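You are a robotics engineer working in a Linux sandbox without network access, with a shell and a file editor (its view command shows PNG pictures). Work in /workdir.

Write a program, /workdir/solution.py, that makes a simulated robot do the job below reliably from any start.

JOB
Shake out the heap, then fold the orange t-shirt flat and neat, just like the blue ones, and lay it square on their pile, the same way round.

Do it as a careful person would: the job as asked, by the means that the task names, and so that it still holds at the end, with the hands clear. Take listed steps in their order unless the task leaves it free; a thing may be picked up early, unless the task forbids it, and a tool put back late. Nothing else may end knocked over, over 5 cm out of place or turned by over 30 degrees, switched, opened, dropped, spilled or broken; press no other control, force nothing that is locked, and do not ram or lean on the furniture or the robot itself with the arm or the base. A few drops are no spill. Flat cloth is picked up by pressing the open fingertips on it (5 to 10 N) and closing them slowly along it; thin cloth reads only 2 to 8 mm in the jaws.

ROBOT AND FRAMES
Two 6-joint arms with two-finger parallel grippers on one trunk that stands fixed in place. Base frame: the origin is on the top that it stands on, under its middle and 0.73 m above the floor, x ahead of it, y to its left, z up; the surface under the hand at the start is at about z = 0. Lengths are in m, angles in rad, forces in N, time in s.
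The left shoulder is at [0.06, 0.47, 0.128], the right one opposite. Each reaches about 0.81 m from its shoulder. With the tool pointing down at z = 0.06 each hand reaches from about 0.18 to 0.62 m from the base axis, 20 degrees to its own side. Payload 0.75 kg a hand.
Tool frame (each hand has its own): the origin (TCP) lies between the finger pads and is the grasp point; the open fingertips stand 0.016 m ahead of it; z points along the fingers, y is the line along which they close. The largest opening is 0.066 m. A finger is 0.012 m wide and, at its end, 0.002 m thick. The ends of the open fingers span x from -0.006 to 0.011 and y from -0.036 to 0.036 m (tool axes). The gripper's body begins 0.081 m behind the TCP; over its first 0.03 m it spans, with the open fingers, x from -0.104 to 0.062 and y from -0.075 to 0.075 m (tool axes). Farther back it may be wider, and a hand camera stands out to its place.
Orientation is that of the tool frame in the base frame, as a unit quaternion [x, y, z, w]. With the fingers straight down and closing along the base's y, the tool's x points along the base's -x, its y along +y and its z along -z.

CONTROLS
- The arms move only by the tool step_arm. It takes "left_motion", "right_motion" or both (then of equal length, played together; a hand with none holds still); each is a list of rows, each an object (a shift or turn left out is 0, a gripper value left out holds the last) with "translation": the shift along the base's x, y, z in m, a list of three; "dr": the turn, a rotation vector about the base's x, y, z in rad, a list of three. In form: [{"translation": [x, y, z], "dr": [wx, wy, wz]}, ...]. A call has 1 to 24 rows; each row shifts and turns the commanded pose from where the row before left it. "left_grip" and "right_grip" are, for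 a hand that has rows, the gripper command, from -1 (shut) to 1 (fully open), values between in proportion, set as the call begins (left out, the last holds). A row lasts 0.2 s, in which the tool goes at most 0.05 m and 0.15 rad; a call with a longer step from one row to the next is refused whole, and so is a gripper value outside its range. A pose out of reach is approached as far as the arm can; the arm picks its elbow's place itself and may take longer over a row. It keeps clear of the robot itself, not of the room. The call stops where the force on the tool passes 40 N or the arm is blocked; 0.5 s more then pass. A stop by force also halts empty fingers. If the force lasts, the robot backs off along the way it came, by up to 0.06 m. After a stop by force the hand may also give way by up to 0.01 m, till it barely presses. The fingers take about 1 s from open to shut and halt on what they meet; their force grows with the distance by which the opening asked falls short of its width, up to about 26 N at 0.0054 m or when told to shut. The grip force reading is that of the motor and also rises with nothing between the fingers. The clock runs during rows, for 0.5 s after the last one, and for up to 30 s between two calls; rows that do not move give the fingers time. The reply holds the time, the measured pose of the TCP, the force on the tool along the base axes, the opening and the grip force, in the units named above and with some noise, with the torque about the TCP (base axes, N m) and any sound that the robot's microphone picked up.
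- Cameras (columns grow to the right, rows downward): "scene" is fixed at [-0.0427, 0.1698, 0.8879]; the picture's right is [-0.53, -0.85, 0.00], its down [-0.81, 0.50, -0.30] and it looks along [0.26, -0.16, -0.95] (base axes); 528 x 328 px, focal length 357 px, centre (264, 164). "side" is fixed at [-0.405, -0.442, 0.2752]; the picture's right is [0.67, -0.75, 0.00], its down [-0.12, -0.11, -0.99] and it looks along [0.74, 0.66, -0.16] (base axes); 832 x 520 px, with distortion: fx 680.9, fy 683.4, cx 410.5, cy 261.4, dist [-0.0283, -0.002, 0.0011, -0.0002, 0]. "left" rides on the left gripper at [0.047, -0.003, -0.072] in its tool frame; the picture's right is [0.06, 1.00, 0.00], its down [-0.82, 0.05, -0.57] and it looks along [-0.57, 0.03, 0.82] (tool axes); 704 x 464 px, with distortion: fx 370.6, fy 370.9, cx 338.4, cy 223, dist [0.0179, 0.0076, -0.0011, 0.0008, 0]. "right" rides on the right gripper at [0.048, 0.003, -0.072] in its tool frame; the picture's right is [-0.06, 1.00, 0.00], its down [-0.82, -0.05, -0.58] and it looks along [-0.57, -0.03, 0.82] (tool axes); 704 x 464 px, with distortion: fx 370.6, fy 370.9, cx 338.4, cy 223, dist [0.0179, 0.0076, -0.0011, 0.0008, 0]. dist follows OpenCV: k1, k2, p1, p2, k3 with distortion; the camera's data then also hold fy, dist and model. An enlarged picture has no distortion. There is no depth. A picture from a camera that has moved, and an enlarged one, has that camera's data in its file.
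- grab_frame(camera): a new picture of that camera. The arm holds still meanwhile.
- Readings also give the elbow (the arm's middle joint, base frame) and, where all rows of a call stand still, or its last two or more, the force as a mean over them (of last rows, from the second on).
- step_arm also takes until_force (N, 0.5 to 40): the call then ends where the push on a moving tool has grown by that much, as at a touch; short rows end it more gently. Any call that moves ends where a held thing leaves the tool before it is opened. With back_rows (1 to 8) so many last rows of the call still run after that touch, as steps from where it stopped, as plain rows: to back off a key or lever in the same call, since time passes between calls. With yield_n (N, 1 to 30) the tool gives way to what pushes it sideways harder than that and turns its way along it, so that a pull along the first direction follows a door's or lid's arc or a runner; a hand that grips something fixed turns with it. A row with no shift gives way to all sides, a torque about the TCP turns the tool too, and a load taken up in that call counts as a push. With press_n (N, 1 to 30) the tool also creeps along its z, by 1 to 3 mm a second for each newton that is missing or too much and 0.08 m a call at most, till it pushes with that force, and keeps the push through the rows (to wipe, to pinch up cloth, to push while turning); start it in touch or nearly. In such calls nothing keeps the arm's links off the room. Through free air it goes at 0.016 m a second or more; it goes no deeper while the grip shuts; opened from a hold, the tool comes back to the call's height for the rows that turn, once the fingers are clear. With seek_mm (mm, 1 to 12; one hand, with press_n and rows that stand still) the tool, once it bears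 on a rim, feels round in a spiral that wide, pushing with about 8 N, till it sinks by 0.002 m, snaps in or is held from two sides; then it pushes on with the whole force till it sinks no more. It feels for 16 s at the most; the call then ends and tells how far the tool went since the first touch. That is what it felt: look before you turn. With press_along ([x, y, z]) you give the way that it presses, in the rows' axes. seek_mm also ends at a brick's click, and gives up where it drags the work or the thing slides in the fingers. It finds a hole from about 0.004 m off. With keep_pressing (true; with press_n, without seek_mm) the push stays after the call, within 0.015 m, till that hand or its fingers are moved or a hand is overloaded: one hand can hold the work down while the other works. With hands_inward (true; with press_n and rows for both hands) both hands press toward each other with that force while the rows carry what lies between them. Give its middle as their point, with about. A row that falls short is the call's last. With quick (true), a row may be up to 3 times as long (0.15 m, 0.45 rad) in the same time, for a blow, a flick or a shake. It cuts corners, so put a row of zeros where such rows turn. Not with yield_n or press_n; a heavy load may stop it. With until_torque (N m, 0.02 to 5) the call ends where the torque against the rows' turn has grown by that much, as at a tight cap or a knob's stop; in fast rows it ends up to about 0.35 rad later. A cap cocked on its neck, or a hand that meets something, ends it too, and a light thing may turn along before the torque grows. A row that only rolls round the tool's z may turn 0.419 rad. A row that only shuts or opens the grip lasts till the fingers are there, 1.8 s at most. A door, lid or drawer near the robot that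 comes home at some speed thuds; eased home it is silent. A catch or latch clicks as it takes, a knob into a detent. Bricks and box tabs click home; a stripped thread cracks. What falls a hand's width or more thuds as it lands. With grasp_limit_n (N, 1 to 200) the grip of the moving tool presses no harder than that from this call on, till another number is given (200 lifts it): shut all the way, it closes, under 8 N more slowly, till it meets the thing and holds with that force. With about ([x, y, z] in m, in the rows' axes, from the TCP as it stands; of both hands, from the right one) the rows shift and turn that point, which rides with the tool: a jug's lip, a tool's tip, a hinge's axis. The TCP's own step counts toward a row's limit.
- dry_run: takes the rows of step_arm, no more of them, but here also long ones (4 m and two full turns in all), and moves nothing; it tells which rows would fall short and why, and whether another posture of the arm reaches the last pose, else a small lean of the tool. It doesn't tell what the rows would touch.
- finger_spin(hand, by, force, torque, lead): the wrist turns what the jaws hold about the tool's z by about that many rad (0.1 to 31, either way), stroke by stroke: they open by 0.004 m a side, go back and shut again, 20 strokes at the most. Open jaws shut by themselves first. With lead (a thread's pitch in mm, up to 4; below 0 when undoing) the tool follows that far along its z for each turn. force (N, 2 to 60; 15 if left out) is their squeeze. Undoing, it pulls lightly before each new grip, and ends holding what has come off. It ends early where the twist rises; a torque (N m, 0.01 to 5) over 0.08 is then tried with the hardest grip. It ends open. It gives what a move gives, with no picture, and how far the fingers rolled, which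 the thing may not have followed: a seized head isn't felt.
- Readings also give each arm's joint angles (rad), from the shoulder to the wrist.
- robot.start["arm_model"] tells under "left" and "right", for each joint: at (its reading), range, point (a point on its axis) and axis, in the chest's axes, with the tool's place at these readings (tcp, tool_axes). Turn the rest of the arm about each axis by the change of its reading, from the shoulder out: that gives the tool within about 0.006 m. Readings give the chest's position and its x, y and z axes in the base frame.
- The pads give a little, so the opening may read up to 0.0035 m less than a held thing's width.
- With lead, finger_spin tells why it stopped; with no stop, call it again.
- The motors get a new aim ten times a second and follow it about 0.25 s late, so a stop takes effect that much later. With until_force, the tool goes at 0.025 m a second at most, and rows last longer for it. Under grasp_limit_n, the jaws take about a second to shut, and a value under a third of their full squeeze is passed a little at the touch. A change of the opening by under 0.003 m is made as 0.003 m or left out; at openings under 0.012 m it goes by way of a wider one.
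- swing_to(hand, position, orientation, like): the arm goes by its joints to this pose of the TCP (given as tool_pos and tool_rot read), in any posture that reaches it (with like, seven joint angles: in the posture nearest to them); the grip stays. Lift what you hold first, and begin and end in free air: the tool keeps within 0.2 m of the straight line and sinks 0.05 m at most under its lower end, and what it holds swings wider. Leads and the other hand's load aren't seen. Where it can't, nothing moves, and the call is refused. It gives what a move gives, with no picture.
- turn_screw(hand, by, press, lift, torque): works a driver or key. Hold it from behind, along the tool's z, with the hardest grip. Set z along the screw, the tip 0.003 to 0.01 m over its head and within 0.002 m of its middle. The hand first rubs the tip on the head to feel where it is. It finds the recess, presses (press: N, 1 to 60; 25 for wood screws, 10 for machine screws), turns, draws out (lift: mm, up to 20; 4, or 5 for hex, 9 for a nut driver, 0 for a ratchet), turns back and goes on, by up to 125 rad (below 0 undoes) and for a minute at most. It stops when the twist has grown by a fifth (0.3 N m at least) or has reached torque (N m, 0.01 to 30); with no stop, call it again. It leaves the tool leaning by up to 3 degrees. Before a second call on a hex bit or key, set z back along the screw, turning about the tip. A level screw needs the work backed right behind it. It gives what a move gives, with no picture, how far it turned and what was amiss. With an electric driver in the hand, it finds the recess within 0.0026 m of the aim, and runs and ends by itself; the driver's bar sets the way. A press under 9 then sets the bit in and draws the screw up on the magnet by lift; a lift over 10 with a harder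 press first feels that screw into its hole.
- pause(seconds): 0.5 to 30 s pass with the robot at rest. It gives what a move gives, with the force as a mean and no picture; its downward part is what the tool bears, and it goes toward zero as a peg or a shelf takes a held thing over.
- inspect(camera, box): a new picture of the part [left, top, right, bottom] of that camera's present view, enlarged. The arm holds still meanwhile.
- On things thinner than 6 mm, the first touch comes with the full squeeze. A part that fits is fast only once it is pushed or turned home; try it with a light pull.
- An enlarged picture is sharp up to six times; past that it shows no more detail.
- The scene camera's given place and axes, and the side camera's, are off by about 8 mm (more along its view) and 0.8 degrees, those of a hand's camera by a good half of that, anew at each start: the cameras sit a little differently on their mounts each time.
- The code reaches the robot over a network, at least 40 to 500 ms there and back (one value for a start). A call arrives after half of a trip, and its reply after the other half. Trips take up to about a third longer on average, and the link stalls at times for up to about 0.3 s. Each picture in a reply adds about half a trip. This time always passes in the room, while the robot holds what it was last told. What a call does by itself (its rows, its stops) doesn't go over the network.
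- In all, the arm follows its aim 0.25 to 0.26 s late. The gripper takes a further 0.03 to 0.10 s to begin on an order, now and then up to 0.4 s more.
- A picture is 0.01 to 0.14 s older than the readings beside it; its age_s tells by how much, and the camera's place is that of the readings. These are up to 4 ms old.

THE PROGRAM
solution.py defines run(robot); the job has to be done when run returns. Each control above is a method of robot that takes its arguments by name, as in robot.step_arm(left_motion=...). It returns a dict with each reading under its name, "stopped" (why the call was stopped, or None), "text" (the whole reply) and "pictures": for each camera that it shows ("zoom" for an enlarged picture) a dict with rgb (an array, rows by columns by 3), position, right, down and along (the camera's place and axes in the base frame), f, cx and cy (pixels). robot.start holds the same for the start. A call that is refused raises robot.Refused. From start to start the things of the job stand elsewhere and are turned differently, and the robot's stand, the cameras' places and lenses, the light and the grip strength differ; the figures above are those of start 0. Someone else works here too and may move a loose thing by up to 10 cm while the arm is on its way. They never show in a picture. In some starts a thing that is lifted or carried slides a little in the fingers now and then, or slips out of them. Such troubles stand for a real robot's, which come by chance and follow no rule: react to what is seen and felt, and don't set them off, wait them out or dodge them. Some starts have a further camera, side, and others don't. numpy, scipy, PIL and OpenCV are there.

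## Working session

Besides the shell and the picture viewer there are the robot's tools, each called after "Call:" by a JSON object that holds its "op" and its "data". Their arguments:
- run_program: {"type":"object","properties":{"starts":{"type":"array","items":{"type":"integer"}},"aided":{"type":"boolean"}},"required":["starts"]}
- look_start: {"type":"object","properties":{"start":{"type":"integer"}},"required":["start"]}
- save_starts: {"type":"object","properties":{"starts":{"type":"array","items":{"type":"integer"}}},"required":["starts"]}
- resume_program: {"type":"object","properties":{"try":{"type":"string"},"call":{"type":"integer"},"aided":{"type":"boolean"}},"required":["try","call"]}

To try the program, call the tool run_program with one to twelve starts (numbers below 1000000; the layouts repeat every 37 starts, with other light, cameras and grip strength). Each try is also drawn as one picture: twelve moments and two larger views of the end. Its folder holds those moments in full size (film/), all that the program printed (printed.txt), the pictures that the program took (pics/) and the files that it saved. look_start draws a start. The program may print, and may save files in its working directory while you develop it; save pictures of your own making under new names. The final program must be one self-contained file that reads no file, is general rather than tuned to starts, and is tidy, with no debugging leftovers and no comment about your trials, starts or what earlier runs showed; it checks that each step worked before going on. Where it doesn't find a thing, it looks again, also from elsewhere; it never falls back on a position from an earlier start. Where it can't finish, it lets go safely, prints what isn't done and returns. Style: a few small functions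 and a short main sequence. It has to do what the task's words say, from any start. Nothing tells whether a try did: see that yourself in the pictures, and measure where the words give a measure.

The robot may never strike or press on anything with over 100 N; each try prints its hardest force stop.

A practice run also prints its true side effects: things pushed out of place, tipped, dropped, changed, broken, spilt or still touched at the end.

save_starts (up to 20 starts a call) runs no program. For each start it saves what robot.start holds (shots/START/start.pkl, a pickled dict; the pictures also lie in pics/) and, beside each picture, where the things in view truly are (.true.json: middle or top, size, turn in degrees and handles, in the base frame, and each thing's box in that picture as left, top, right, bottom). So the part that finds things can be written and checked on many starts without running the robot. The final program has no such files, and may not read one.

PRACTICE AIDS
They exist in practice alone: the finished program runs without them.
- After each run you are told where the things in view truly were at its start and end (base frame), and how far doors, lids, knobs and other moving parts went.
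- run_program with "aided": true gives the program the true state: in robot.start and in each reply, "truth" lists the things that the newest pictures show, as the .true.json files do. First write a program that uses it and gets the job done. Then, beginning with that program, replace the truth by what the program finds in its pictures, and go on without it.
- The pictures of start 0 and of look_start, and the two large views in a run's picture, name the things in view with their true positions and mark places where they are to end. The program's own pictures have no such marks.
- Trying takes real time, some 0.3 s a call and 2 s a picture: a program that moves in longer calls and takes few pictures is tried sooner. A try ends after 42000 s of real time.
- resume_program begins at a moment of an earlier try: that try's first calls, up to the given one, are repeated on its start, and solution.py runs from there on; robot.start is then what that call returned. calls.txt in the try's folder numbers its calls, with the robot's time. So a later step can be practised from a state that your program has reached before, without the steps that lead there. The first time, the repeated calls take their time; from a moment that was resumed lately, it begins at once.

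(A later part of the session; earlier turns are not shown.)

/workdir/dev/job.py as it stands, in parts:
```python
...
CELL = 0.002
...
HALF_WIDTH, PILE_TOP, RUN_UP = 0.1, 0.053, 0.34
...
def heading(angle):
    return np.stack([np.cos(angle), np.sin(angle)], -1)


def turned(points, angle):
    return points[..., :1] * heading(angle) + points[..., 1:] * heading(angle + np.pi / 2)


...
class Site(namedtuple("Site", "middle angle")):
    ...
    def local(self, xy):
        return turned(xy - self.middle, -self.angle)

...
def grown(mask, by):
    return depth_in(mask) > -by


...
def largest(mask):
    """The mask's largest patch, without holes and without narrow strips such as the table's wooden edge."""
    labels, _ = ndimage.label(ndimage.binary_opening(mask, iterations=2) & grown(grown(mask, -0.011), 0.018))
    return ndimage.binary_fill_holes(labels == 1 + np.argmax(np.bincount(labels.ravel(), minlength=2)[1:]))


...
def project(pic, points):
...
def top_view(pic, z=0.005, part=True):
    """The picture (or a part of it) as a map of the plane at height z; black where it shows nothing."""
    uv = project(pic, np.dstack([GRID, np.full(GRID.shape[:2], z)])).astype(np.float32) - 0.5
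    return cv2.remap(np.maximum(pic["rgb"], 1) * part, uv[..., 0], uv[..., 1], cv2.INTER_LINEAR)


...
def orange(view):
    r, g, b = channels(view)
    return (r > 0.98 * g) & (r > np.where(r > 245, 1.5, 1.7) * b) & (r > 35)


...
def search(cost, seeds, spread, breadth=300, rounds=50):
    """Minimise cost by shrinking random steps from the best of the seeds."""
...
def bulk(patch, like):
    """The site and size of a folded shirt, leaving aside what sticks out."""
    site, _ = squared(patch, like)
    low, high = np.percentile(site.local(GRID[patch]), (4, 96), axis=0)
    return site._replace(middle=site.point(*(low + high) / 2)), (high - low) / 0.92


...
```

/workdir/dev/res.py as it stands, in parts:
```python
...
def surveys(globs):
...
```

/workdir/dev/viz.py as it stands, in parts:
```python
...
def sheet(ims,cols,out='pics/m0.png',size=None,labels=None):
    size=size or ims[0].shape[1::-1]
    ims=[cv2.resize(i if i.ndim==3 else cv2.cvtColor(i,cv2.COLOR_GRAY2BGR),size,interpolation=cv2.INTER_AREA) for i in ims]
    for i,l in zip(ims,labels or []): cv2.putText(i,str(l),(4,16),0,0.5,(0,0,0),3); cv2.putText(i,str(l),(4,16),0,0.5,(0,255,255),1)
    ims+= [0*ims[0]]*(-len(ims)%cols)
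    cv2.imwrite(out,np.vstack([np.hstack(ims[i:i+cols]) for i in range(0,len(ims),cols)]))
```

```bash
cd /workdir; cat > dev/col3.py <<'EOF'
import sys; sys.path.insert(0,'/workdir/dev')
from res import *
def collar3(pic, site):
    log = ndimage.gaussian_filter(np.log(pic["rgb"][..., 1] + 1.0), 0.6)
    seams = ndimage.maximum_filter(ndimage.grey_closing(log, 7) - log, 3) * ndimage.binary_erosion(orange(pic["rgb"]), iterations=3)
    places = np.array(list(product(np.arange(-0.06, 0.061, CELL), np.arange(0.03, 0.071, CELL), (0.046, 0.052, 0.058, 0.064))))
    arcs = site.middle + turned(places[:, None, :2] + places[:, None, 2:] * ((0, 1) - heading(np.linspace(0.55, np.pi - 0.55, 31))), site.angle)
    u, v = project(pic, np.insert(arcs, 2, PILE_TOP + 0.015, -1)).T
    sc=np.percentile(ndimage.map_coordinates(seams, (v - 0.5, u - 0.5), order=1), 20, axis=0); i=sc.argmax()
    return places[i], sc[i], sc[abs(places[:,0]-places[i,0])>0.011].max(), arcs[i]
ims=[];L=[];W=235
for name,pic,seen,l in surveys(sys.argv[1]):
    view=top_view(pic,PILE_TOP+0.015); cloth = grown(grown(largest(orange(view)), 0.06), -0.06); site,size=bulk(cloth,seen)
    p,s,s2,arc=collar3(pic,site)
    a,b=np.meshgrid(np.linspace(-.13,.13,W),np.linspace(.14,.01,W//2)); xy=site.middle+turned(np.dstack([a,b]),site.angle)
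    uv=project(pic,np.dstack([xy,np.full(a.shape,PILE_TOP+0.015)])).astype('f4')-0.5
    o=cv2.remap(pic['rgb'][:,:,::-1].copy(),uv[...,0],uv[...,1],cv2.INTER_CUBIC)
    for q in site.local(arc)[::3]: cv2.circle(o,(int((q[0]+.13)/.26*W),int((.14-q[1])/.26*W)),1,(0,255,0),-1)
    ims.append(o); L.append('%s %.0f %.0f/%.0f'%(name[4:],1000*p[0],1000*s,1000*s2))
viz.sheet(ims,8,'/workdir/pics/m0.png',labels=L)
EOF
timeout 500 python3 dev/col3.py '046*,047*,048*,049*'
```

```text
(no output)
```

View /workdir/pics/m0.png

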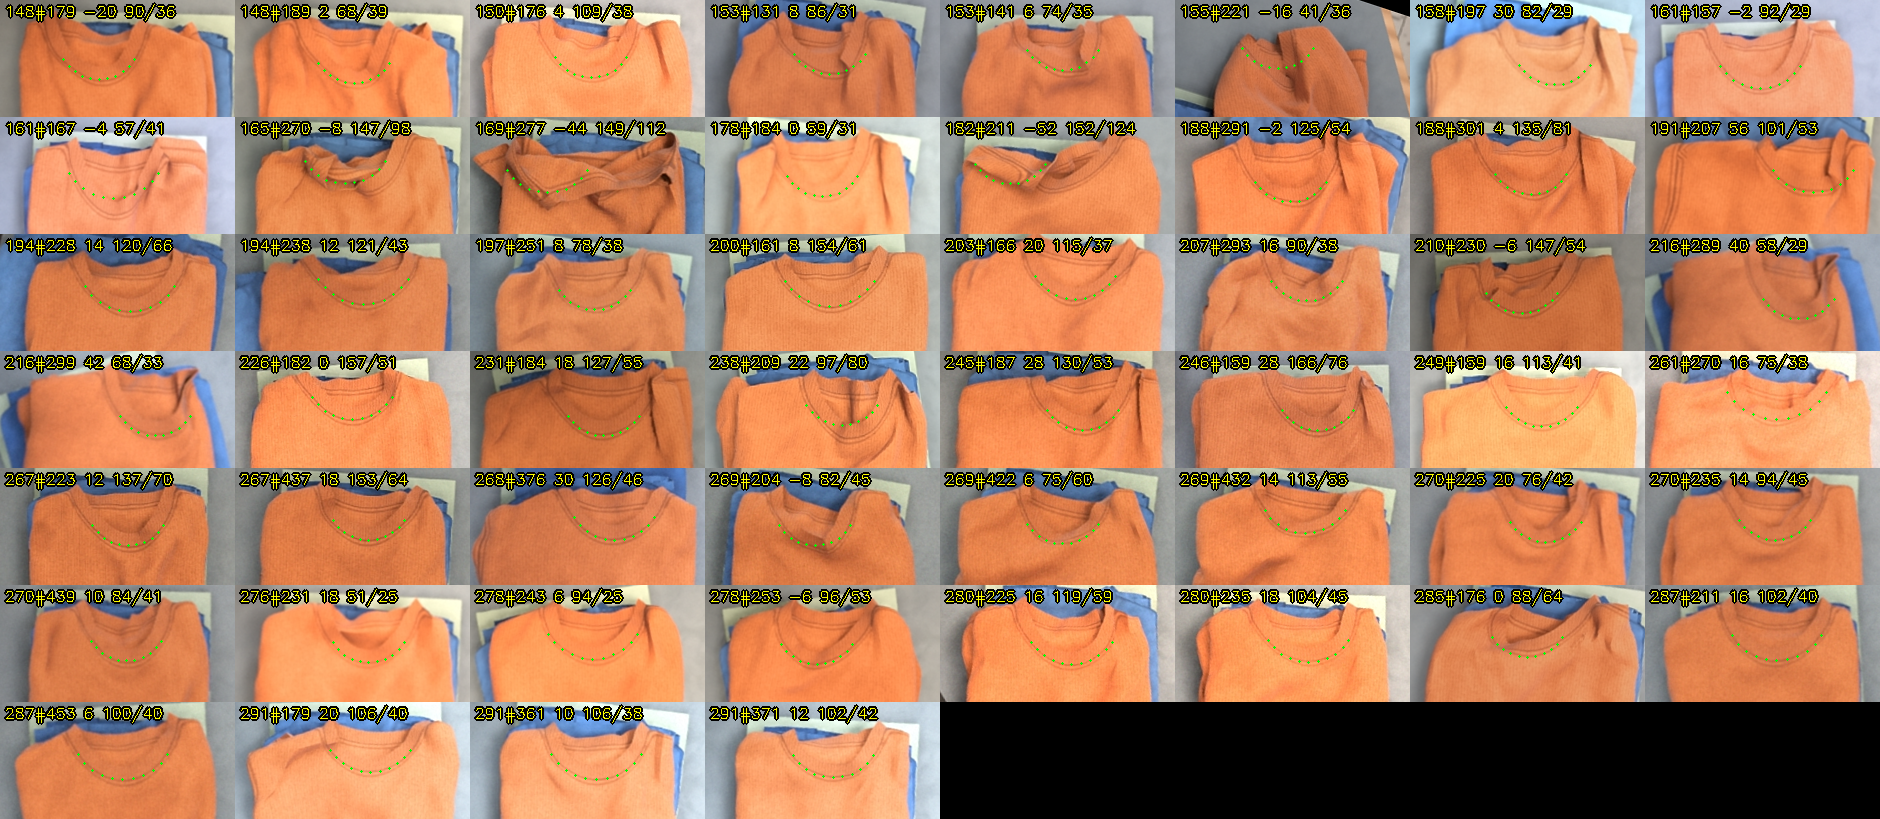

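```bash
cd /workdir; dev/lg2 049_260 264 272 230; grep -B3 -A3 "stopped" runs/049_start278/log.txt | grep -v TRUTH | cut -c1-330; dev/lg2 049_261 66 74 250;  dev/lg2 049_285 318 326 250; python3 dev/fits.py '049_start278,049_start287,049_start285,049_start270,049_start269' 190 10
```

```text
264 l=5 r=5 l=-1.0 r=-1.0 press_n=6 L[0.155,0.262,0.017] F[-1.4,1.6,10.7] q=-0.0 n=4 g=0.0056 R[0.334,-0.090,0.017] F[1.7,3.3,9.3] q=-1.1 n=4 g=0.0056
hold False 0.385
265 l=3 r=3 L[0.149,0.267,0.105] F[0.6,-0.8,-7.7] q=-0.0 n=32 g=0.0031 R[0.305,-0.098,0.096] F[-0.2,-0.9,-5.0] q=-1.0 n=32 g=0.0017
266 l=7 r=7 Q L[0.347,0.255,0.484] F[-9.2,4.9,-17.7] q=-0.8 n=32 g=0.0031 R[0.421,-0.147,0.479] F[-10.0,-8.2,-15.8] q=-1.0 n=32 g=0.0017
267 l=5 r=5 Q L[0.413,0.268,0.511] F[-7.8,1.7,-10.2] q=-0.9 n=32 g=0.0031 R[0.486,-0.139,0.505] F[-13.2,-8.3,-15.1] q=-1.1 n=31 g=0.0017
268 l=19 r=19 L[0.012,0.198,0.051] F[1.0,-2.4,6.4] q=-0.2 n=32 g=0.0031 R[0.089,-0.194,0.055] F[1.6,1.3,5.3] q=-0.3 n=32 g=0.0017
laid [0.181,0.017,0.33,3.296,1.015,-0.004] 1.35 s 0.03 flaw 2.7 astray 0.056 print True apart 0.395
270 l=1 r=1 L[0.011,0.192,0.030] F[0.4,3.4,3.6] q=-0.2 n=32 g=0.0031 R[0.085,-0.187,0.036] F[-0.2,-3.6,3.2] q=-0.3 n=31 g=0.0017
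271 l=11 r=11 l=0.06 r=0.06 Q L[0.264,0.427,0.198] F[-6.8,0.2,-4.8] q=-0.0 n=0 g=0.035 R[0.279,-0.408,0.199] F[-6.2,-1.0,-5.3] q=0.0 n=0 g=0.0347
   BLUE [[0.486,0.159,0.043],52.0]
fit [0.179,0.011,0.355,2.979,1.028,-0.013] 1.32 area 0.139 flaw 2.63 side 0.37
197 step_arm left=1 right=1 w=4605 t=418.8 L[0.2387, 0.0248, 0.0635] F[-5.0, 7.5, 2.3] q=2.6 n=0 g=0.0496 R[0.3146, -0.2294, 0.0683] F[1.6, 0.0, 4.5] q=-0.8 n=0 g=0.0494
198 step_arm left=7 right=7 press_n=6 w=4607 t=420.6 L[0.2412, 0.0195, 0.0305] F[0.1, -0.3, 0.2] q=2.5 n=0 g=0.049 R[0.3155, -0.2287, 0.0436] F[0.6, -3.0, 4.7] q=-1.0 n=0 g=0.0485 !! stopped in row 5 (right hand): the force on the tool passed its limit at 42 N (the readings are from after the stop); the commanded pose is now the
199 step_arm left=1 right=1 w=4609 t=422.2 L[0.241, 0.0204, 0.0635] F[4.3, -7.5, -5.6] q=2.6 n=0 g=0.0496 R[0.3137, -0.2248, 0.0637] F[0.5, -0.7, -8.6] q=-0.8 n=0 g=0.0466
66 l=10 r=10 l=0.09 r=0.09 Q L[0.320,0.224,0.097] F[0.6,-1.1,3.9] q=-0.5 n=0 g=0.0352 R[0.419,-0.124,0.097] F[1.9,1.1,4.4] q=-1.1 n=0 g=0.0346
sight left [0.322 0.22 ] [-0.002  0.004] 0.013
sight right [ 0.438 -0.12 ] [0.    0.004] 0.008
69 l=1 r=1 L[0.319,0.226,0.056] F[0.5,-1.7,3.7] q=-0.5 n=0 g=0.0352 R[0.430,-0.116,0.050] F[-13.1,-11.6,0.0] q=-1.1 n=0 g=0.0346
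70 l=7 r=7 press_n=6 L[0.321,0.224,0.019] F[-1.1,-1.2,11.6] q=-0.5 n=0 g=0.0355 R[0.436,-0.111,0.019] F[5.3,5.6,13.1] q=-1.2 n=0 g=0.0349
71 l=5 r=5 l=-1.0 r=-1.0 press_n=6 L[0.321,0.224,0.018] F[3.0,-3.7,10.0] q=-0.5 n=22 g=0.0032 R[0.436,-0.112,0.019] F[6.0,5.7,10.0] q=-1.2 n=3 g=0.0083
72 l=10 r=10 L[0.293,0.225,0.056] F[0.8,-1.7,1.4] q=-0.5 n=23 g=0.0032 R[0.364,-0.117,0.092] F[0.9,2.2,0.7] q=-0.7 n=6 g=0.0 !! stopped in row 4 (right hand): the held thing left the tool; the commanded pose is now the measured one
SETBACK stopped in row 4 (right hand): the held thing left the tool; the commanded pose is now the measured one
73 r=11 r=0.06 Q R[0.294,-0.411,0.201] F[9.4,1.9,3.4] q=0.0 n=0 g=0.0349
74 l=16 L[0.219,0.102,0.142] F[0.2,-1.8,4.4] q=0.0 n=23 g=0.0032
318 r=2 r=0.09 R[0.433,-0.059,0.023] F[-13.7,-14.5,-0.8] q=-1.2 n=0 g=0.0359
319 r=3 r=0.09 Q R[0.429,-0.060,0.095] F[-2.1,-3.4,1.5] q=-1.2 n=0 g=0.0359
sight right [ 0.448 -0.081] [-0.017  0.024] 0.007
321 r=1 R[0.428,-0.061,0.052] F[5.7,5.2,3.4] q=-1.2 n=0 g=0.0359
322 r=7 press_n=6 R[0.429,-0.060,0.020] F[7.6,9.3,12.9] q=-1.2 n=0 g=0.0352
323 r=5 r=-1.0 press_n=6 R[0.43,-0.061,0.018] F[0.2,1.7,8.2] q=-1.2 n=0 g=0.0011
324 l=10 r=10 L[0.174,0.201,0.035] F[1.2,-0.3,3.6] q=0.7 n=5 g=0.0041 R[0.178,-0.120,0.036] F[0.1,1.9,4.8] q=0.3 n=22 g=0.0
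SETBACK the cloth slipped from the fingers
325 r=11 r=0.06 Q R[0.268,-0.399,0.200] F[-5.9,-3.2,-5.3] q=-0.0 n=0 g=0.0352
326 l=17 L[0.200,0.090,0.142] F[0.1,-0.5,4.3] q=0.0 n=5 g=0.0041
```

View /workdir/pics/m0.png

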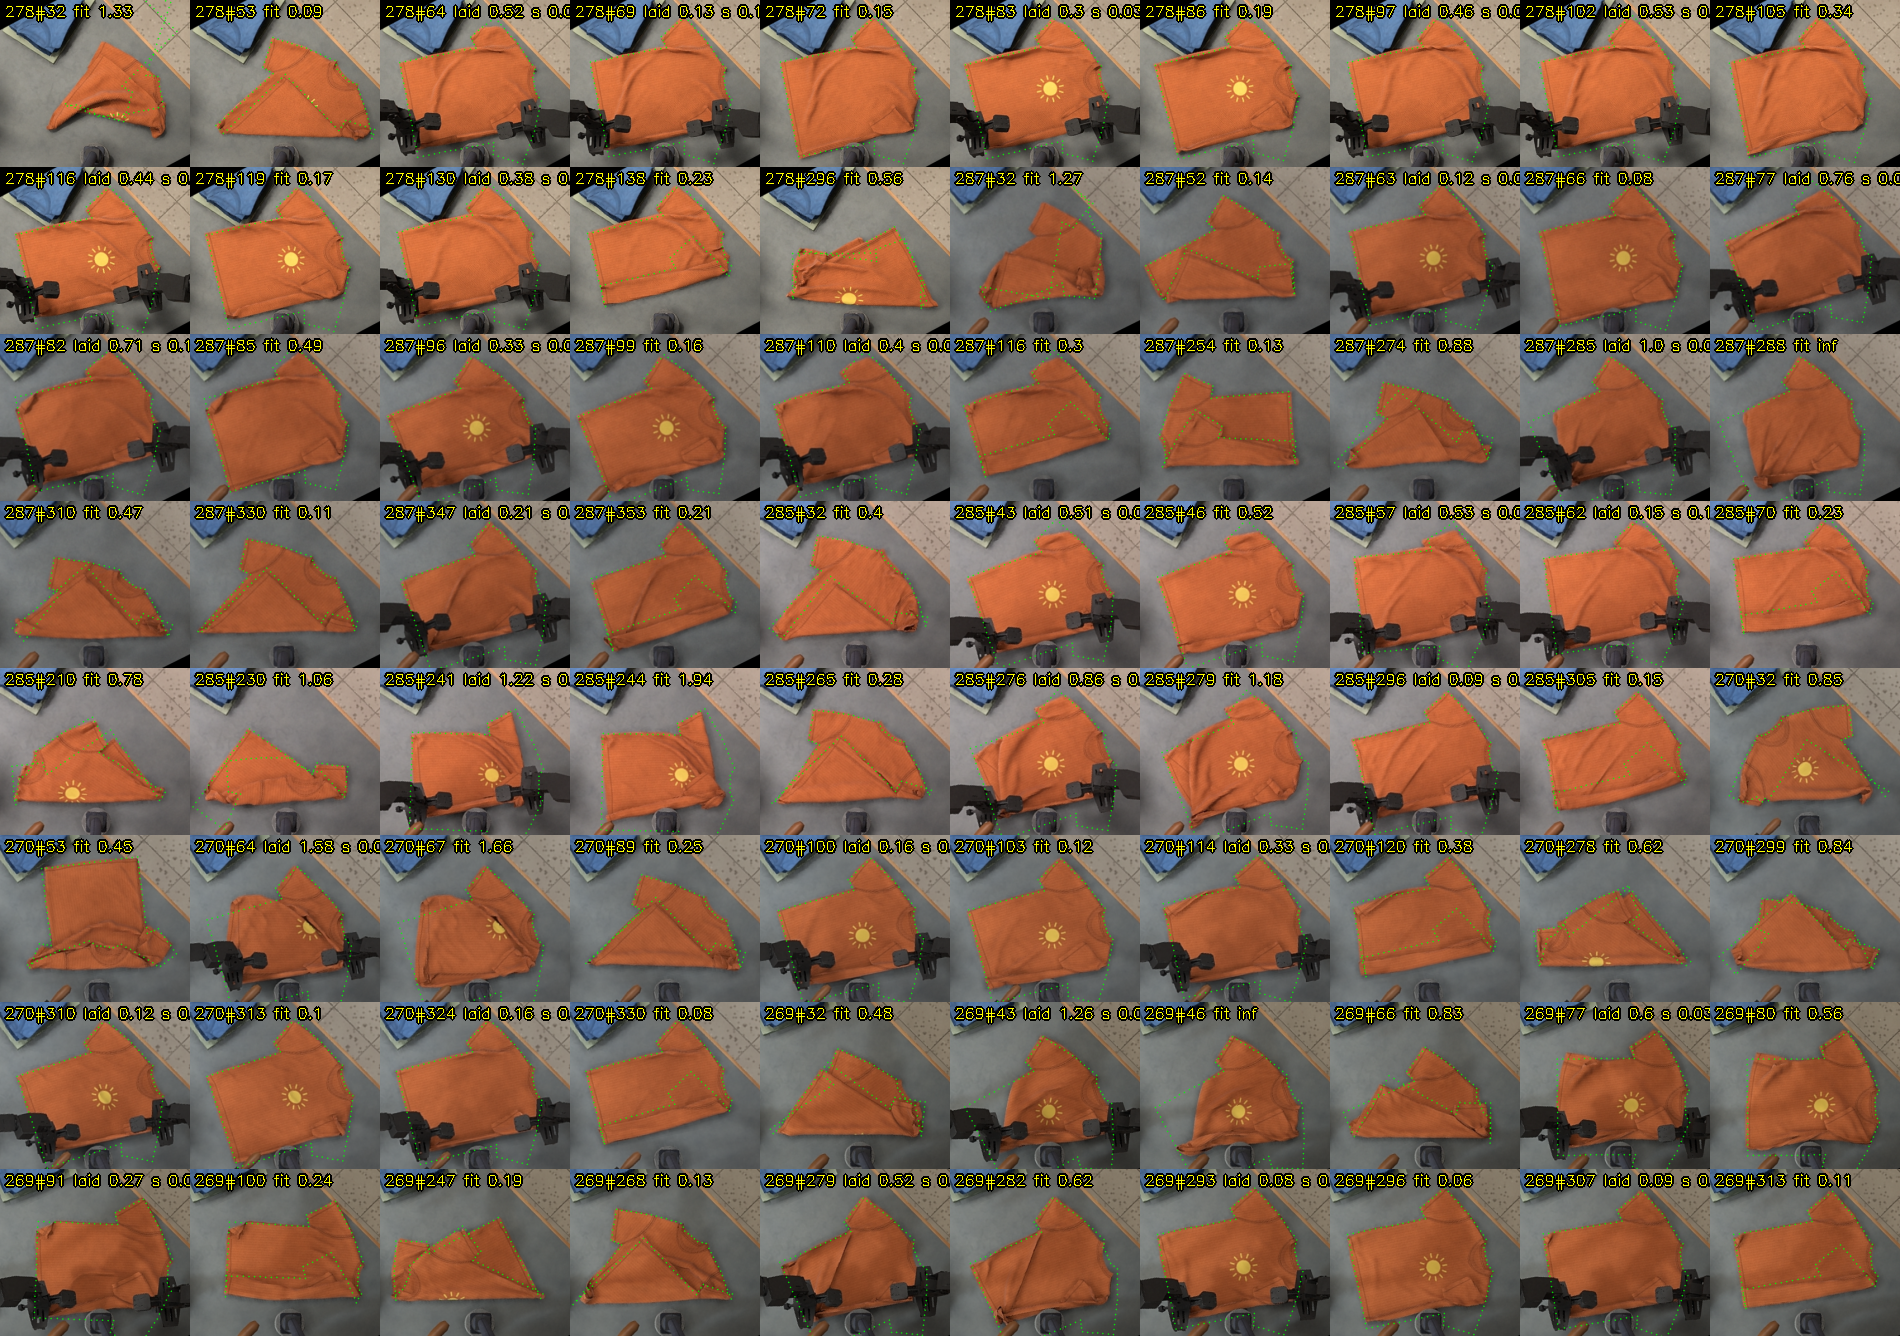

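```bash
cd /workdir; python3 - <<'EOF'
import glob,re,numpy as np,collections
R=[]
for f in sorted(glob.glob('/workdir/runs/04[5-9]*/log.txt')):
    pend={}
    for l in open(f):
        if 'step_arm' not in l: continue
        for H,h in (('L','left'),('R','right')):
            m=re.search(H+r'\[.*?n=(\d+) g=([\d.]+)',l)
            if not m: continue
            n,g=int(m[1]),float(m[2])
            if h in pend:
                if h+'_grip' not in l: R.append((*pend[h],n,g,f.split('/')[3][9:]+'#'+l.split()[0]+H))
                del pend[h]
            if h+'_grip=-1.0' in l and 'press_n' in l and g>0.0004: pend[h]=(n,g)
print(len(R))
for lo,hi in ((0,0.0009),(0.0009,0.0015),(0.0015,0.0025),(0.0025,0.004),(0.004,0.007),(0.007,0.03)):
    for soft in (0,1):
        s=[r for r in R if lo<=r[1]<hi and (r[0]<12)==soft]; print(lo,hi,'soft' if soft else 'firm',len(s),'lost',[r[-1] for r in s if r[3]<0.0004])
EOF
grep -h SETBACK runs/04[6-9]*/log.txt | sort | uniq -c | sort -rn
```

```text
1281
0 0.0009 firm 0 lost []
0 0.0009 soft 0 lost []
0.0009 0.0015 firm 7 lost []
0.0009 0.0015 soft 1 lost ['285#324R']
0.0015 0.0025 firm 194 lost ['157#44L']
0.0015 0.0025 soft 3 lost []
0.0025 0.004 firm 434 lost []
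0.0025 0.004 soft 127 lost []
0.004 0.007 firm 189 lost []
0.004 0.007 soft 281 lost ['113#182R', '127#231R', '222#92L']
0.007 0.03 firm 12 lost []
0.007 0.03 soft 33 lost ['147#101R', '261#72R']
      5 SETBACK trying the redo
      5 SETBACK the shirt on the pile is not neat
      5 SETBACK the shirt hangs bunched up
      3 SETBACK the shirt is not folded to the size of the others
      2 SETBACK stopped in row 3 (left hand): the held thing left the tool; the commanded pose is now the measured one
      1 SETBACK the sides are not folded in neatly
      1 SETBACK the end of the shirt could not be picked up
      1 SETBACK the cloth slipped from the fingers
      1 SETBACK stopped in row 6 (right hand): the force on the tool passed its limit at 40 N (the readings are from after the stop); the commanded pose is now the measured one
      1 SETBACK stopped in row 4 (right hand): the held thing left the tool; the commanded pose is now the measured one
      1 SETBACK stopped in row 16 (left hand): the held thing left the tool; the commanded pose is now the measured one
      1 SETBACK an arm fell short of its aim
```

```bash
cd /workdir && wc -l dev/job.py && sed -n 1,420p dev/job.py
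```

```text
1188 dev/job.py
"""Shake out the orange t-shirt, fold it like the blue ones and lay it on their pile."""
from collections import namedtuple
from contextlib import suppress
from functools import partial
from itertools import product
from operator import itemgetter

import cv2
import numpy as np
from numpy.linalg import norm
from scipy import ndimage, stats
from scipy.spatial.transform import Rotation

HANDS = ("left", "right")
OTHER = {"left": "right", "right": "left"}
SIDE = {"left": 1.0, "right": -1.0}
SHOULDER = {h: np.array([0.06, 0.47 * SIDE[h], 0.128]) for h in HANDS}
LIMB, HAND_LENGTH, TIP, FULL_GAP = 0.303, 0.216, 0.016, 0.066
FARTHEST, WRIST_REACH, WRIST_BEND, WRIST_ROLL = 0.803, 0.58, (0.18, 2.0), 2.8
PAST_POLE = 0.075  # the least x of a hand that reaches across, for its forearm to clear the camera's pole

# Pictures are resampled onto this map of the table.
CELL = 0.002
GRID = np.stack(np.meshgrid(np.arange(0.9, -0.2, -CELL), np.arange(0.6, -0.5, -CELL), indexing="ij"), -1)

# The flat shirt, as (across, toward the hem) from its middle.
HALF_WIDTH, PILE_TOP, RUN_UP = 0.1, 0.053, 0.34
HALF = np.array([(0.03, -0.222), (0.058, -0.236), (0.16, -0.191), (0.268, -0.128), (0.215, -0.031),
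                 (0.173, -0.041), (0.173, 0.236)])
OUTLINE = np.vstack([HALF, HALF[::-1] * (-1, 1)])
BY_SLEEVE = np.array([(0.16, 0.22), (0.246, -0.122)])  # holds on a hem corner and that side's sleeve
BY_SHOULDER = np.array([(0.16, 0.22), (0.165, -0.175)])
SKEW = {"left": 0.65, "right": -0.12}  # of the hands that lay the folded shirt down
STEEP, LEVEL = 0.57, 0.17  # their fingers' dip on the table and above it
PILE_SIZE = np.array([0.208, 0.228])
FOLDED = np.array([(0.06, 0.109), (0.1, 0.094), (0.101, -0.05), (0.095, -0.115)])  # one side of a blue shirt, from collar to fold


class Setback(Exception):
    """A step did not work out."""


def note(*a): pass


def require(condition, complaint):
    if not condition:
        raise Setback(complaint)


# ---------------------------------------------------------------- geometry

def at(xy, z):
    return np.array([xy[0], xy[1], z])


def direction(v):
    return np.arctan2(v[1], v[0])


def heading(angle):
    return np.stack([np.cos(angle), np.sin(angle)], -1)


def turned(points, angle):
    return points[..., :1] * heading(angle) + points[..., 1:] * heading(angle + np.pi / 2)


def reach(hand, xy):
    return norm(xy - SHOULDER[hand][:2], axis=-1)


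def along(polygon, step):
    return np.vstack([np.linspace(p, q, 1 + int(norm(q - p) / step), endpoint=False)
                      for p, q in zip(polygon, np.roll(polygon, -1, 0))])


class Site(namedtuple("Site", "middle angle")):
    """Where a shirt lies, with axes across and along it. Spread out, it lies crosswise, its hem toward the left hand."""

    def point(self, across, lengthwise):
        return self.middle + turned(np.array([across, lengthwise]), self.angle)

    def local(self, xy):
        return turned(xy - self.middle, -self.angle)

    def distance(self):
        return np.sum(self.middle * heading(self.angle), -1)


# ---------------------------------------------------------------- pictures

def cells(points):
    return np.rint((GRID[0, 0] - points) / CELL).astype(np.int32)


def sample(field, points):
    i = np.clip(cells(points), 0, np.array(field.shape) - 1)
    return field[i[..., 0], i[..., 1]]


def filled(polygon):
    return cv2.fillPoly(np.zeros(GRID.shape[:2], np.uint8), [cells(polygon)[:, ::-1].copy()], 1) > 0


def depth_in(mask):
    """Distance from the mask's edge, positive inside."""
    inside, outside = (cv2.distanceTransform(m.astype(np.uint8), cv2.DIST_L2, 5).clip(0.5, 999) for m in (mask, ~mask))
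    return (inside - outside) * CELL


def grown(mask, by):
    return depth_in(mask) > -by


def area(mask):
    return mask.sum() * CELL ** 2


def largest(mask):
    """The mask's largest patch, without holes and without narrow strips such as the table's wooden edge."""
    labels, _ = ndimage.label(ndimage.binary_opening(mask, iterations=2) & grown(grown(mask, -0.011), 0.018))
    return ndimage.binary_fill_holes(labels == 1 + np.argmax(np.bincount(labels.ravel(), minlength=2)[1:]))


def further_in(mask, xy, by):
    points = GRID[mask]
    distances = norm(points - xy, axis=1)
    return xy + by * heading(direction(points[distances < distances.min() + 0.05].mean(0) - xy))


def project(pic, points):
    d = points - pic["position"]
    depth = np.maximum(d @ pic["along"], 1e-3)
    x, y = d @ pic["right"] / depth, d @ pic["down"] / depth
    k1, k2 = pic.get("dist", (0, 0))[:2]
    r = np.minimum(x * x + y * y, 4)
    k = 1 + r * (k1 + r * k2)
    return np.stack([pic["cx"] + pic["f"] * x * k, pic["cy"] + pic.get("fy", pic["f"]) * y * k], -1)


def top_view(pic, z=0.005, part=True):
    """The picture (or a part of it) as a map of the plane at height z; black where it shows nothing."""
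    uv = project(pic, np.dstack([GRID, np.full(GRID.shape[:2], z)])).astype(np.float32) - 0.5
    return cv2.remap(np.maximum(pic["rgb"], 1) * part, uv[..., 0], uv[..., 1], cv2.INTER_LINEAR)


def channels(view):
    return cv2.GaussianBlur(view.astype(np.float32), (0, 0), 0.7).transpose(2, 0, 1)


def orange(view):
    r, g, b = channels(view)
    return (r > 0.98 * g) & (r > np.where(r > 245, 1.5, 1.7) * b) & (r > 35)


def blue(view):
    r, g, b = channels(view)
    return (b > 1.45 * r) & (b > 1.17 * g) & (b > 20)


def chest_print(view, cloth):
    r, g, b = channels(view)
    return (g > 0.72 * r) & (g > 1.2 * np.median(g[cloth])) & (r > 0.85 * np.median(r[cloth])) & grown(cloth, -0.01)


def shows_print(view, cloth):
    return area(chest_print(view, cloth)) > 4e-4


def wrinkles(view, plain):
    """How much the shading varies over these plain parts of the cloth."""
    fine, coarse = (ndimage.gaussian_filter(np.log(channels(view)[1] + 1) * plain, s) / ndimage.gaussian_filter(plain + 1e-6, s) for s in (1.2, 6))
    return np.std((fine - coarse)[plain])


def free_table(view, cloth):
    """The plain surface that the cloth lies on."""
    log = np.log(view.astype(np.float32) + 12)
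    slope = np.max([ndimage.gaussian_gradient_magnitude(log[..., c], 1.5) for c in range(3)], 0)
    plain = ((slope < 0.03) | grown(cloth, 0.022)) & view.any(2)
    labels, _ = ndimage.label(ndimage.binary_opening(plain, iterations=4))
    return grown(grown(labels == np.bincount(labels[cloth]).argmax(), 0.012), -0.006)


# ---------------------------------------------------------------- the shirt's outline
# A fit is (x, y, turn, fold normal, fold distance, stretch): the flat shirt, folded over along at most one line.

MAP_MIDDLE = GRID.mean((0, 1))
PATTERN = depth_in(filled(OUTLINE + MAP_MIDDLE))
RIM = along(OUTLINE, 0.03)


def past_fold(fit, q):
    normal = heading(fit[..., 3:4])
    return q[..., :1] * normal[..., :1] + q[..., 1:] * normal[..., 1:] - fit[..., None, 4:5], normal


def stretch(fit):
    return 1 + np.clip(fit[..., None, 5:], 0, 0.04) * (0, 1)


def placed(fit, q):
    q = q * stretch(fit)
    d, normal = past_fold(fit, q)
    return turned(q - 2 * np.maximum(d, 0) * normal, fit[..., 2:3]) + fit[..., None, :2]


def fit_depth(fit, points):
    q = turned(points - fit[..., None, :2], -fit[..., 2:3])
    d, normal = past_fold(fit, q)
    layers = (sample(PATTERN, layer / stretch(fit) + MAP_MIDDLE) for layer in (q, q - 2 * d * normal))
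    return np.minimum(-d[..., 0], np.maximum(*layers))


def search(cost, seeds, spread, breadth=300, rounds=50):
    """Minimise cost by shrinking random steps from the best of the seeds."""
    rng, costs = np.random.default_rng(0), cost(seeds)
    for keep, scale in zip(np.geomspace(breadth, 6, rounds).astype(int), np.geomspace(1, 0.05, rounds)):
        seeds, costs = seeds[np.argsort(costs)[:keep]], np.sort(costs)[:keep]
        trials = seeds + rng.normal(size=(max(3, breadth // keep), *seeds.shape)) * spread * scale
        trials, costs = np.vstack([seeds[None], trials]), np.vstack([costs, cost(trials)])
        seeds, costs = trials[costs.argmin(0), np.arange(len(seeds))], costs.min(0)
    return seeds[costs.argmin()], costs.min()


def misfit(*distances):
    return sum(np.log1p((d / 0.008) ** 2).mean(-1) for d in distances)


def edge_points(mask, hidden):
    """Points picked at random from the visible part of the mask's edge."""
    return np.random.default_rng(0).permutation(GRID[mask & ~ndimage.binary_erosion(mask) & ~grown(hidden & ~mask, 0.006)])[:200]


def fit_shirt(cloth, hidden, site=None, fold=1.0):
    """The best fit to the cloth's silhouette; given a site, that of a shirt lying about there, its near side folded at fold."""
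    edge, outside = edge_points(cloth, hidden)[:130], np.maximum(-depth_in(cloth | hidden), 0)
    require(len(edge) > 50, "too little of the shirt's edge is in view")

    def cost(fit):
        return misfit(fit_depth(fit, edge), sample(outside, placed(fit, RIM)))
    if site:
        guesses = (np.array([[*site.middle, site.angle + flip + turn, np.pi - flip, fold, 0.015] for turn in np.linspace(-0.4, 0.4, 61)]) for flip in (0, np.pi))
        (fit, error), (_, if_reversed) = (search(cost, seeds, [0.02, 0.02, 0.08, 0.06, 0.012, 0.01], 60) for seeds in guesses)
        return fit, error if error < if_reversed + 0.3 else np.inf
    seeds = np.random.default_rng(0).uniform([-0.04, -0.04, 0, 0, 0, 0], [0.04, 0.04, 2 * np.pi, 2 * np.pi, 0.55, 0], (12000, 6))
    seeds[:, 4] **= 2
    seeds[:, :2] += GRID[cloth].mean(0) - placed(seeds, 0.75 * RIM).mean(1)
    return search(cost, seeds, [0.02, 0.02, 0.15, 0.2, 0.025, 0], 700)


def flaw(cloth, hidden, fit, cost):
    """How far the cloth is from lying as flat as the fit (1 is good enough), and whether more so at the hem."""
    missing = np.maximum(-sample(depth_in(cloth | hidden), placed(fit, RIM)), 0)
    allowed = np.where(RIM[:, 1] > 0, 0.024, 0.014)
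    return max(cost / 0.5, (missing / allowed)[abs(RIM[:, 0]) < 0.13].max()), missing @ np.sign(RIM[:, 1] - 0.03) > 0


# ---------------------------------------------------------------- the table

def aligned(pic, edge, guess):
    """The turn of the camera, close to the guess, that brings the cloth's edge in its picture onto these points."""
    view, place = top_view(pic, part=pic["clear"]), pic["position"]
    rays = np.c_[edge, np.full(len(edge), 0.005)] - place
    depth = depth_in(orange(view))

    def shown(turn):
        d = rays - np.cross(turn[..., None, :], rays)
        return place[:2] + d[..., :2] * rays[:, 2:] / d[..., 2:]
    rays = rays[sample(depth_in(view.any(2)), shown(guess)) > 0.03]
    if len(rays) < 15:
        return guess
    seeds = guess + np.random.default_rng(0).normal(0, 0.04, (1500, 3))
    return search(lambda turn: misfit(sample(depth, shown(turn))) + 30 * np.sum((turn - guess) ** 2, -1), seeds, 0.015, 60, 25)[0]


def blended(view, extra):
    """The view, with what it misses taken from the extra one."""
    valid = grown(extra.any(2), -0.006)
    both = valid & view.any(2)
    weight = np.where(valid, np.clip(depth_in(view.any(2)) / 0.03, 0, 1), 1)[..., None]
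    return weight * view + (1 - weight) * extra * np.median(view[both] / np.maximum(extra[both], 1), 0)


def best_site(lacks):
    """The site at which the shortcomings that lacks yields are least."""
    def cost(p):
        return np.sum(np.maximum(list(lacks(Site(p[..., :2], p[..., 2]))), 0) ** 2, 0) + 1e-3 * p[..., 2] ** 2
    seeds = np.random.default_rng(0).uniform([0.1, -0.2, -0.8], [0.4, 0.2, 0.8], (2000, 3))
    p, _ = search(cost, seeds, [0.01, 0.01, 0.05], 40, 20)
    note("site", p.round(3), round(_ * 1000, 1))
    return Site(p[:2], p[2])


class Table:
    """A map of the table from the scene camera, filled in from a hand's camera where that shows too little."""

    def __init__(self, arms):
        self.arms, self.turns, self.clutter = arms, {h: np.zeros(3) for h in HANDS}, GRID[..., 0] < -0.03
        heap, view = self.look(whole=True)
        self.clutter = grown(orange(view) & ~grown(heap, 0.016), 0.004)
        self.seen = depth_in(view.any(2))
        self.free = free_table(view, heap)
        self.room = np.min([depth_in(self.free | (self.seen < 0.012)), norm(GRID, axis=2) - 0.05,
                            *(reach(h, GRID) - 0.11 for h in HANDS)], 0)
        self.shaking_site, self.folding_site = best_site(self.lacks_to_shake), best_site(self.lacks_to_fold)
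        self.lane = np.clip(self.shaking_site.middle[0] - 0.02, 0.17, 0.21)  # the x along which the shirt is drawn out

    def look(self, whole=False):
        """The cloth's mask and the map."""
        view = top_view(self.arms.robot.grab_frame(camera="scene")["pictures"]["scene"])
        cloth, unseen = largest(orange(view) & ~self.clutter), ~view.any(2)
        wanted = grown(cloth, 0.01) | (whole or area(cloth) < 0.003) & (norm(GRID - (0.22, 0), axis=2) < 0.22)
        for hand in HANDS:
            if area(wanted & unseen & (SIDE[hand] * GRID[..., 1] > 0)) > 0.0004 and not self.arms.holds(hand):
                view = blended(view, self.from_above(hand, edge_points(cloth, unseen)))
                cloth, unseen = largest(orange(view) & ~self.clutter), ~view.any(2)
        require(area(cloth) > 0.003, "the orange shirt is not in view")
        return cloth, view

    def from_above(self, hand, edge):
        arms, side = self.arms, SIDE[hand]
        with suppress(Setback):
            arms.go({hand: [arms.pose(hand, (0.34, 0.31 * side) - arms.offset[hand], 0.5, -3.1 * side, (0.68, -0.3 * side))]}, FULL_GAP, 0.1)
        pic = arms.picture(hand)
        arms.go({hand: [arms.parked(hand)]}, step=0.1)
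        self.turns[hand] = aligned(pic, edge, self.turns[hand])
        note("turn", hand, self.turns[hand].round(3))
        pic.update({axis: Rotation.from_rotvec(self.turns[hand]).apply(pic[axis]) for axis in ("right", "down", "along")})
        return top_view(pic, part=pic["clear"])

    def hidden(self, cloth, view):
        """Where the map tells nothing of the cloth: off the free table, out of view or under an arm."""
        return grown(~self.free | (view.max(2) < 0.6 * np.median(view[self.free & ~cloth & view.any(2)])), 0.006)

    def cramped(self, site, outline, ends):
        """By how much a shirt laid at the site lacks room or view, and the hands that lay it lack room or reach."""
        for q in outline:
            yield from (0.3 * (0.03 - sample(field, site.point(*q))) for field in (self.room, self.seen))
        for hand, (a, b) in ends:
            end = site.point(a, b)
            yield from (4 * (0.2 - reach(hand, end)), 4 * (0.15 - norm(end, axis=-1)), 0.4 * (0.05 - end[..., 0]),
                        0.5 * (reach(hand, site.point(RUN_UP, b)) - 0.66))

    def lacks_to_shake(self, site):
        yield from self.cramped(site, along(np.array([(-0.13, -0.27), (0.19, -0.1), (0.19, 0.1), (-0.13, 0.27)]), 0.06),
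                                [("left", (-0.11, 0.24)), ("right", (-0.11, -0.24))])
        yield from (9 * (0.18 - site.distance()), 0.2 * (site.distance() - 0.22))
        for hand in HANDS:
            sleeve = site.point(0.18, -0.03 * SIDE[hand])
            yield from (2 * (0.04 - sample(self.room, sleeve)), 2 * (reach(hand, sleeve) - 0.66))

    def lacks_to_fold(self, site):
        yield from self.cramped(site, RIM[RIM[:, 0] > -0.18][::2], zip(HANDS, (0.02, 0) + BY_SLEEVE * (-1, 1)))
        yield from self.cramped(site, [], [("right", (0.02, 0) + BY_SHOULDER[1] * (-1, 1))])
        yield from (0.02 - sample(self.room, site.point(a, b)) for a in (-0.11, 0.11) for b in np.linspace(-0.23, 0.23, 14))
        for hand, q in zip(HANDS, BY_SLEEVE):
            yield from (4 * (0.035 - sample(self.room, site.point(*q))), reach(hand, site.point(*q)) - 0.56)
        yield from (3 * (reach("left", site.point(0.1, -0.18)) - 0.69),
                    3 * (reach("right", site.point(0.08, 0.22)) - 0.72), 9 * (0.2 - site.distance()))

    def hold_near(self, cloth, hand, xy, depth=0.013):
        """The spot just inside the cloth's edge that the hand can pinch nearest to xy, and how far off it is."""
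        points = GRID[cloth]
        misses = norm(points - xy, axis=1) + 2 * abs(depth_in(cloth)[cloth] - depth) + ~self.can_pinch(hand, points)
        return points[misses.argmin()], misses.min()

    def can_pinch(self, hand, xy):
        own = xy + self.arms.offset[hand]
        clear = (norm(own, axis=-1) > 0.115) & ((SIDE[hand] * own[..., 1] > 0) | (own[..., 0] > PAST_POLE + 0.01))
        return clear & (sample(self.room, xy) > 0.022) & (abs(reach(hand, own) - 0.445) < 0.275)


# ---------------------------------------------------------------- the arms
# A pose is (x, y, z, yaw, tilt x, tilt y): the fingertips' place, the heading across which they close,
# and the way and angle by which the fingers lean from straight down.

def tilted(tilt):
    return Rotation.from_rotvec(tilt @ np.array([(0, -1, 0), (1, 0, 0)]))


def fingers(tilt):
    return tilted(tilt).apply([0, 0, -1])


def moved(pose, by):
    return pose + np.pad(by, (0, 6 - len(by)))


def within_reach(arm, yaw, tilt):
    """The yaw and tilt nearest to those asked with which the fingertips get to arm from the shoulder."""
    leans, outward = np.linspace(-1, 2, 301), heading(direction(arm))
    sideways = tilt - np.dot(tilt, outward) * outward
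    tilts = tilt - np.clip((norm(arm) - 0.72) / 0.05, 0, 1) * sideways + leans[:, None] * outward
    wrists = arm - HAND_LENGTH * fingers(tilts)
    span = norm(wrists, axis=1)
    slopes = np.arccos(wrists[:, 2] / span) + np.arccos(np.minimum(span / (2 * LIMB), 1))
    bends = np.pi - np.sum(tilts * heading(direction(wrists.T)), 1) - slopes
    i = np.argmin(np.maximum(span - WRIST_REACH, 0) + abs(bends - np.clip(bends, *WRIST_BEND)) + 0.055 * abs(leans))
    _, elbow_axis, forearm = Rotation.from_euler("ZY", [direction(wrists[i]), slopes[i]]).as_matrix().T
    wrist_axis = tilted(-tilts[i]).apply(np.cross(forearm, fingers(tilts[i])) + 0.1 * elbow_axis)
    unrolled = direction([wrist_axis[1], -wrist_axis[0]])
    return unrolled if yaw is None else np.clip(yaw, unrolled - WRIST_ROLL, unrolled + WRIST_ROLL), *tilts[i]


def reachable(hand, pose):
    return np.array([*pose[:3], *within_reach(pose[:3] - SHOULDER[hand], pose[3], pose[4:])])


def steps_between(start, end, count):
    """The TCP's shifts and turns along the way from one pose to another."""
    poses = np.linspace(start, end, count + 1)
    turns = tilted(poses[:, 4:]) * Rotation.from_rotvec(poses[:, 3:4] * (0, 0, 1))
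    return np.diff(poses[:, :3] - TIP * fingers(poses[:, 4:]), axis=0), (turns[1:] * turns[:-1].inv()).as_rotvec()


class Arms:
    """Both arms, moved by the places of their fingertips."""
```

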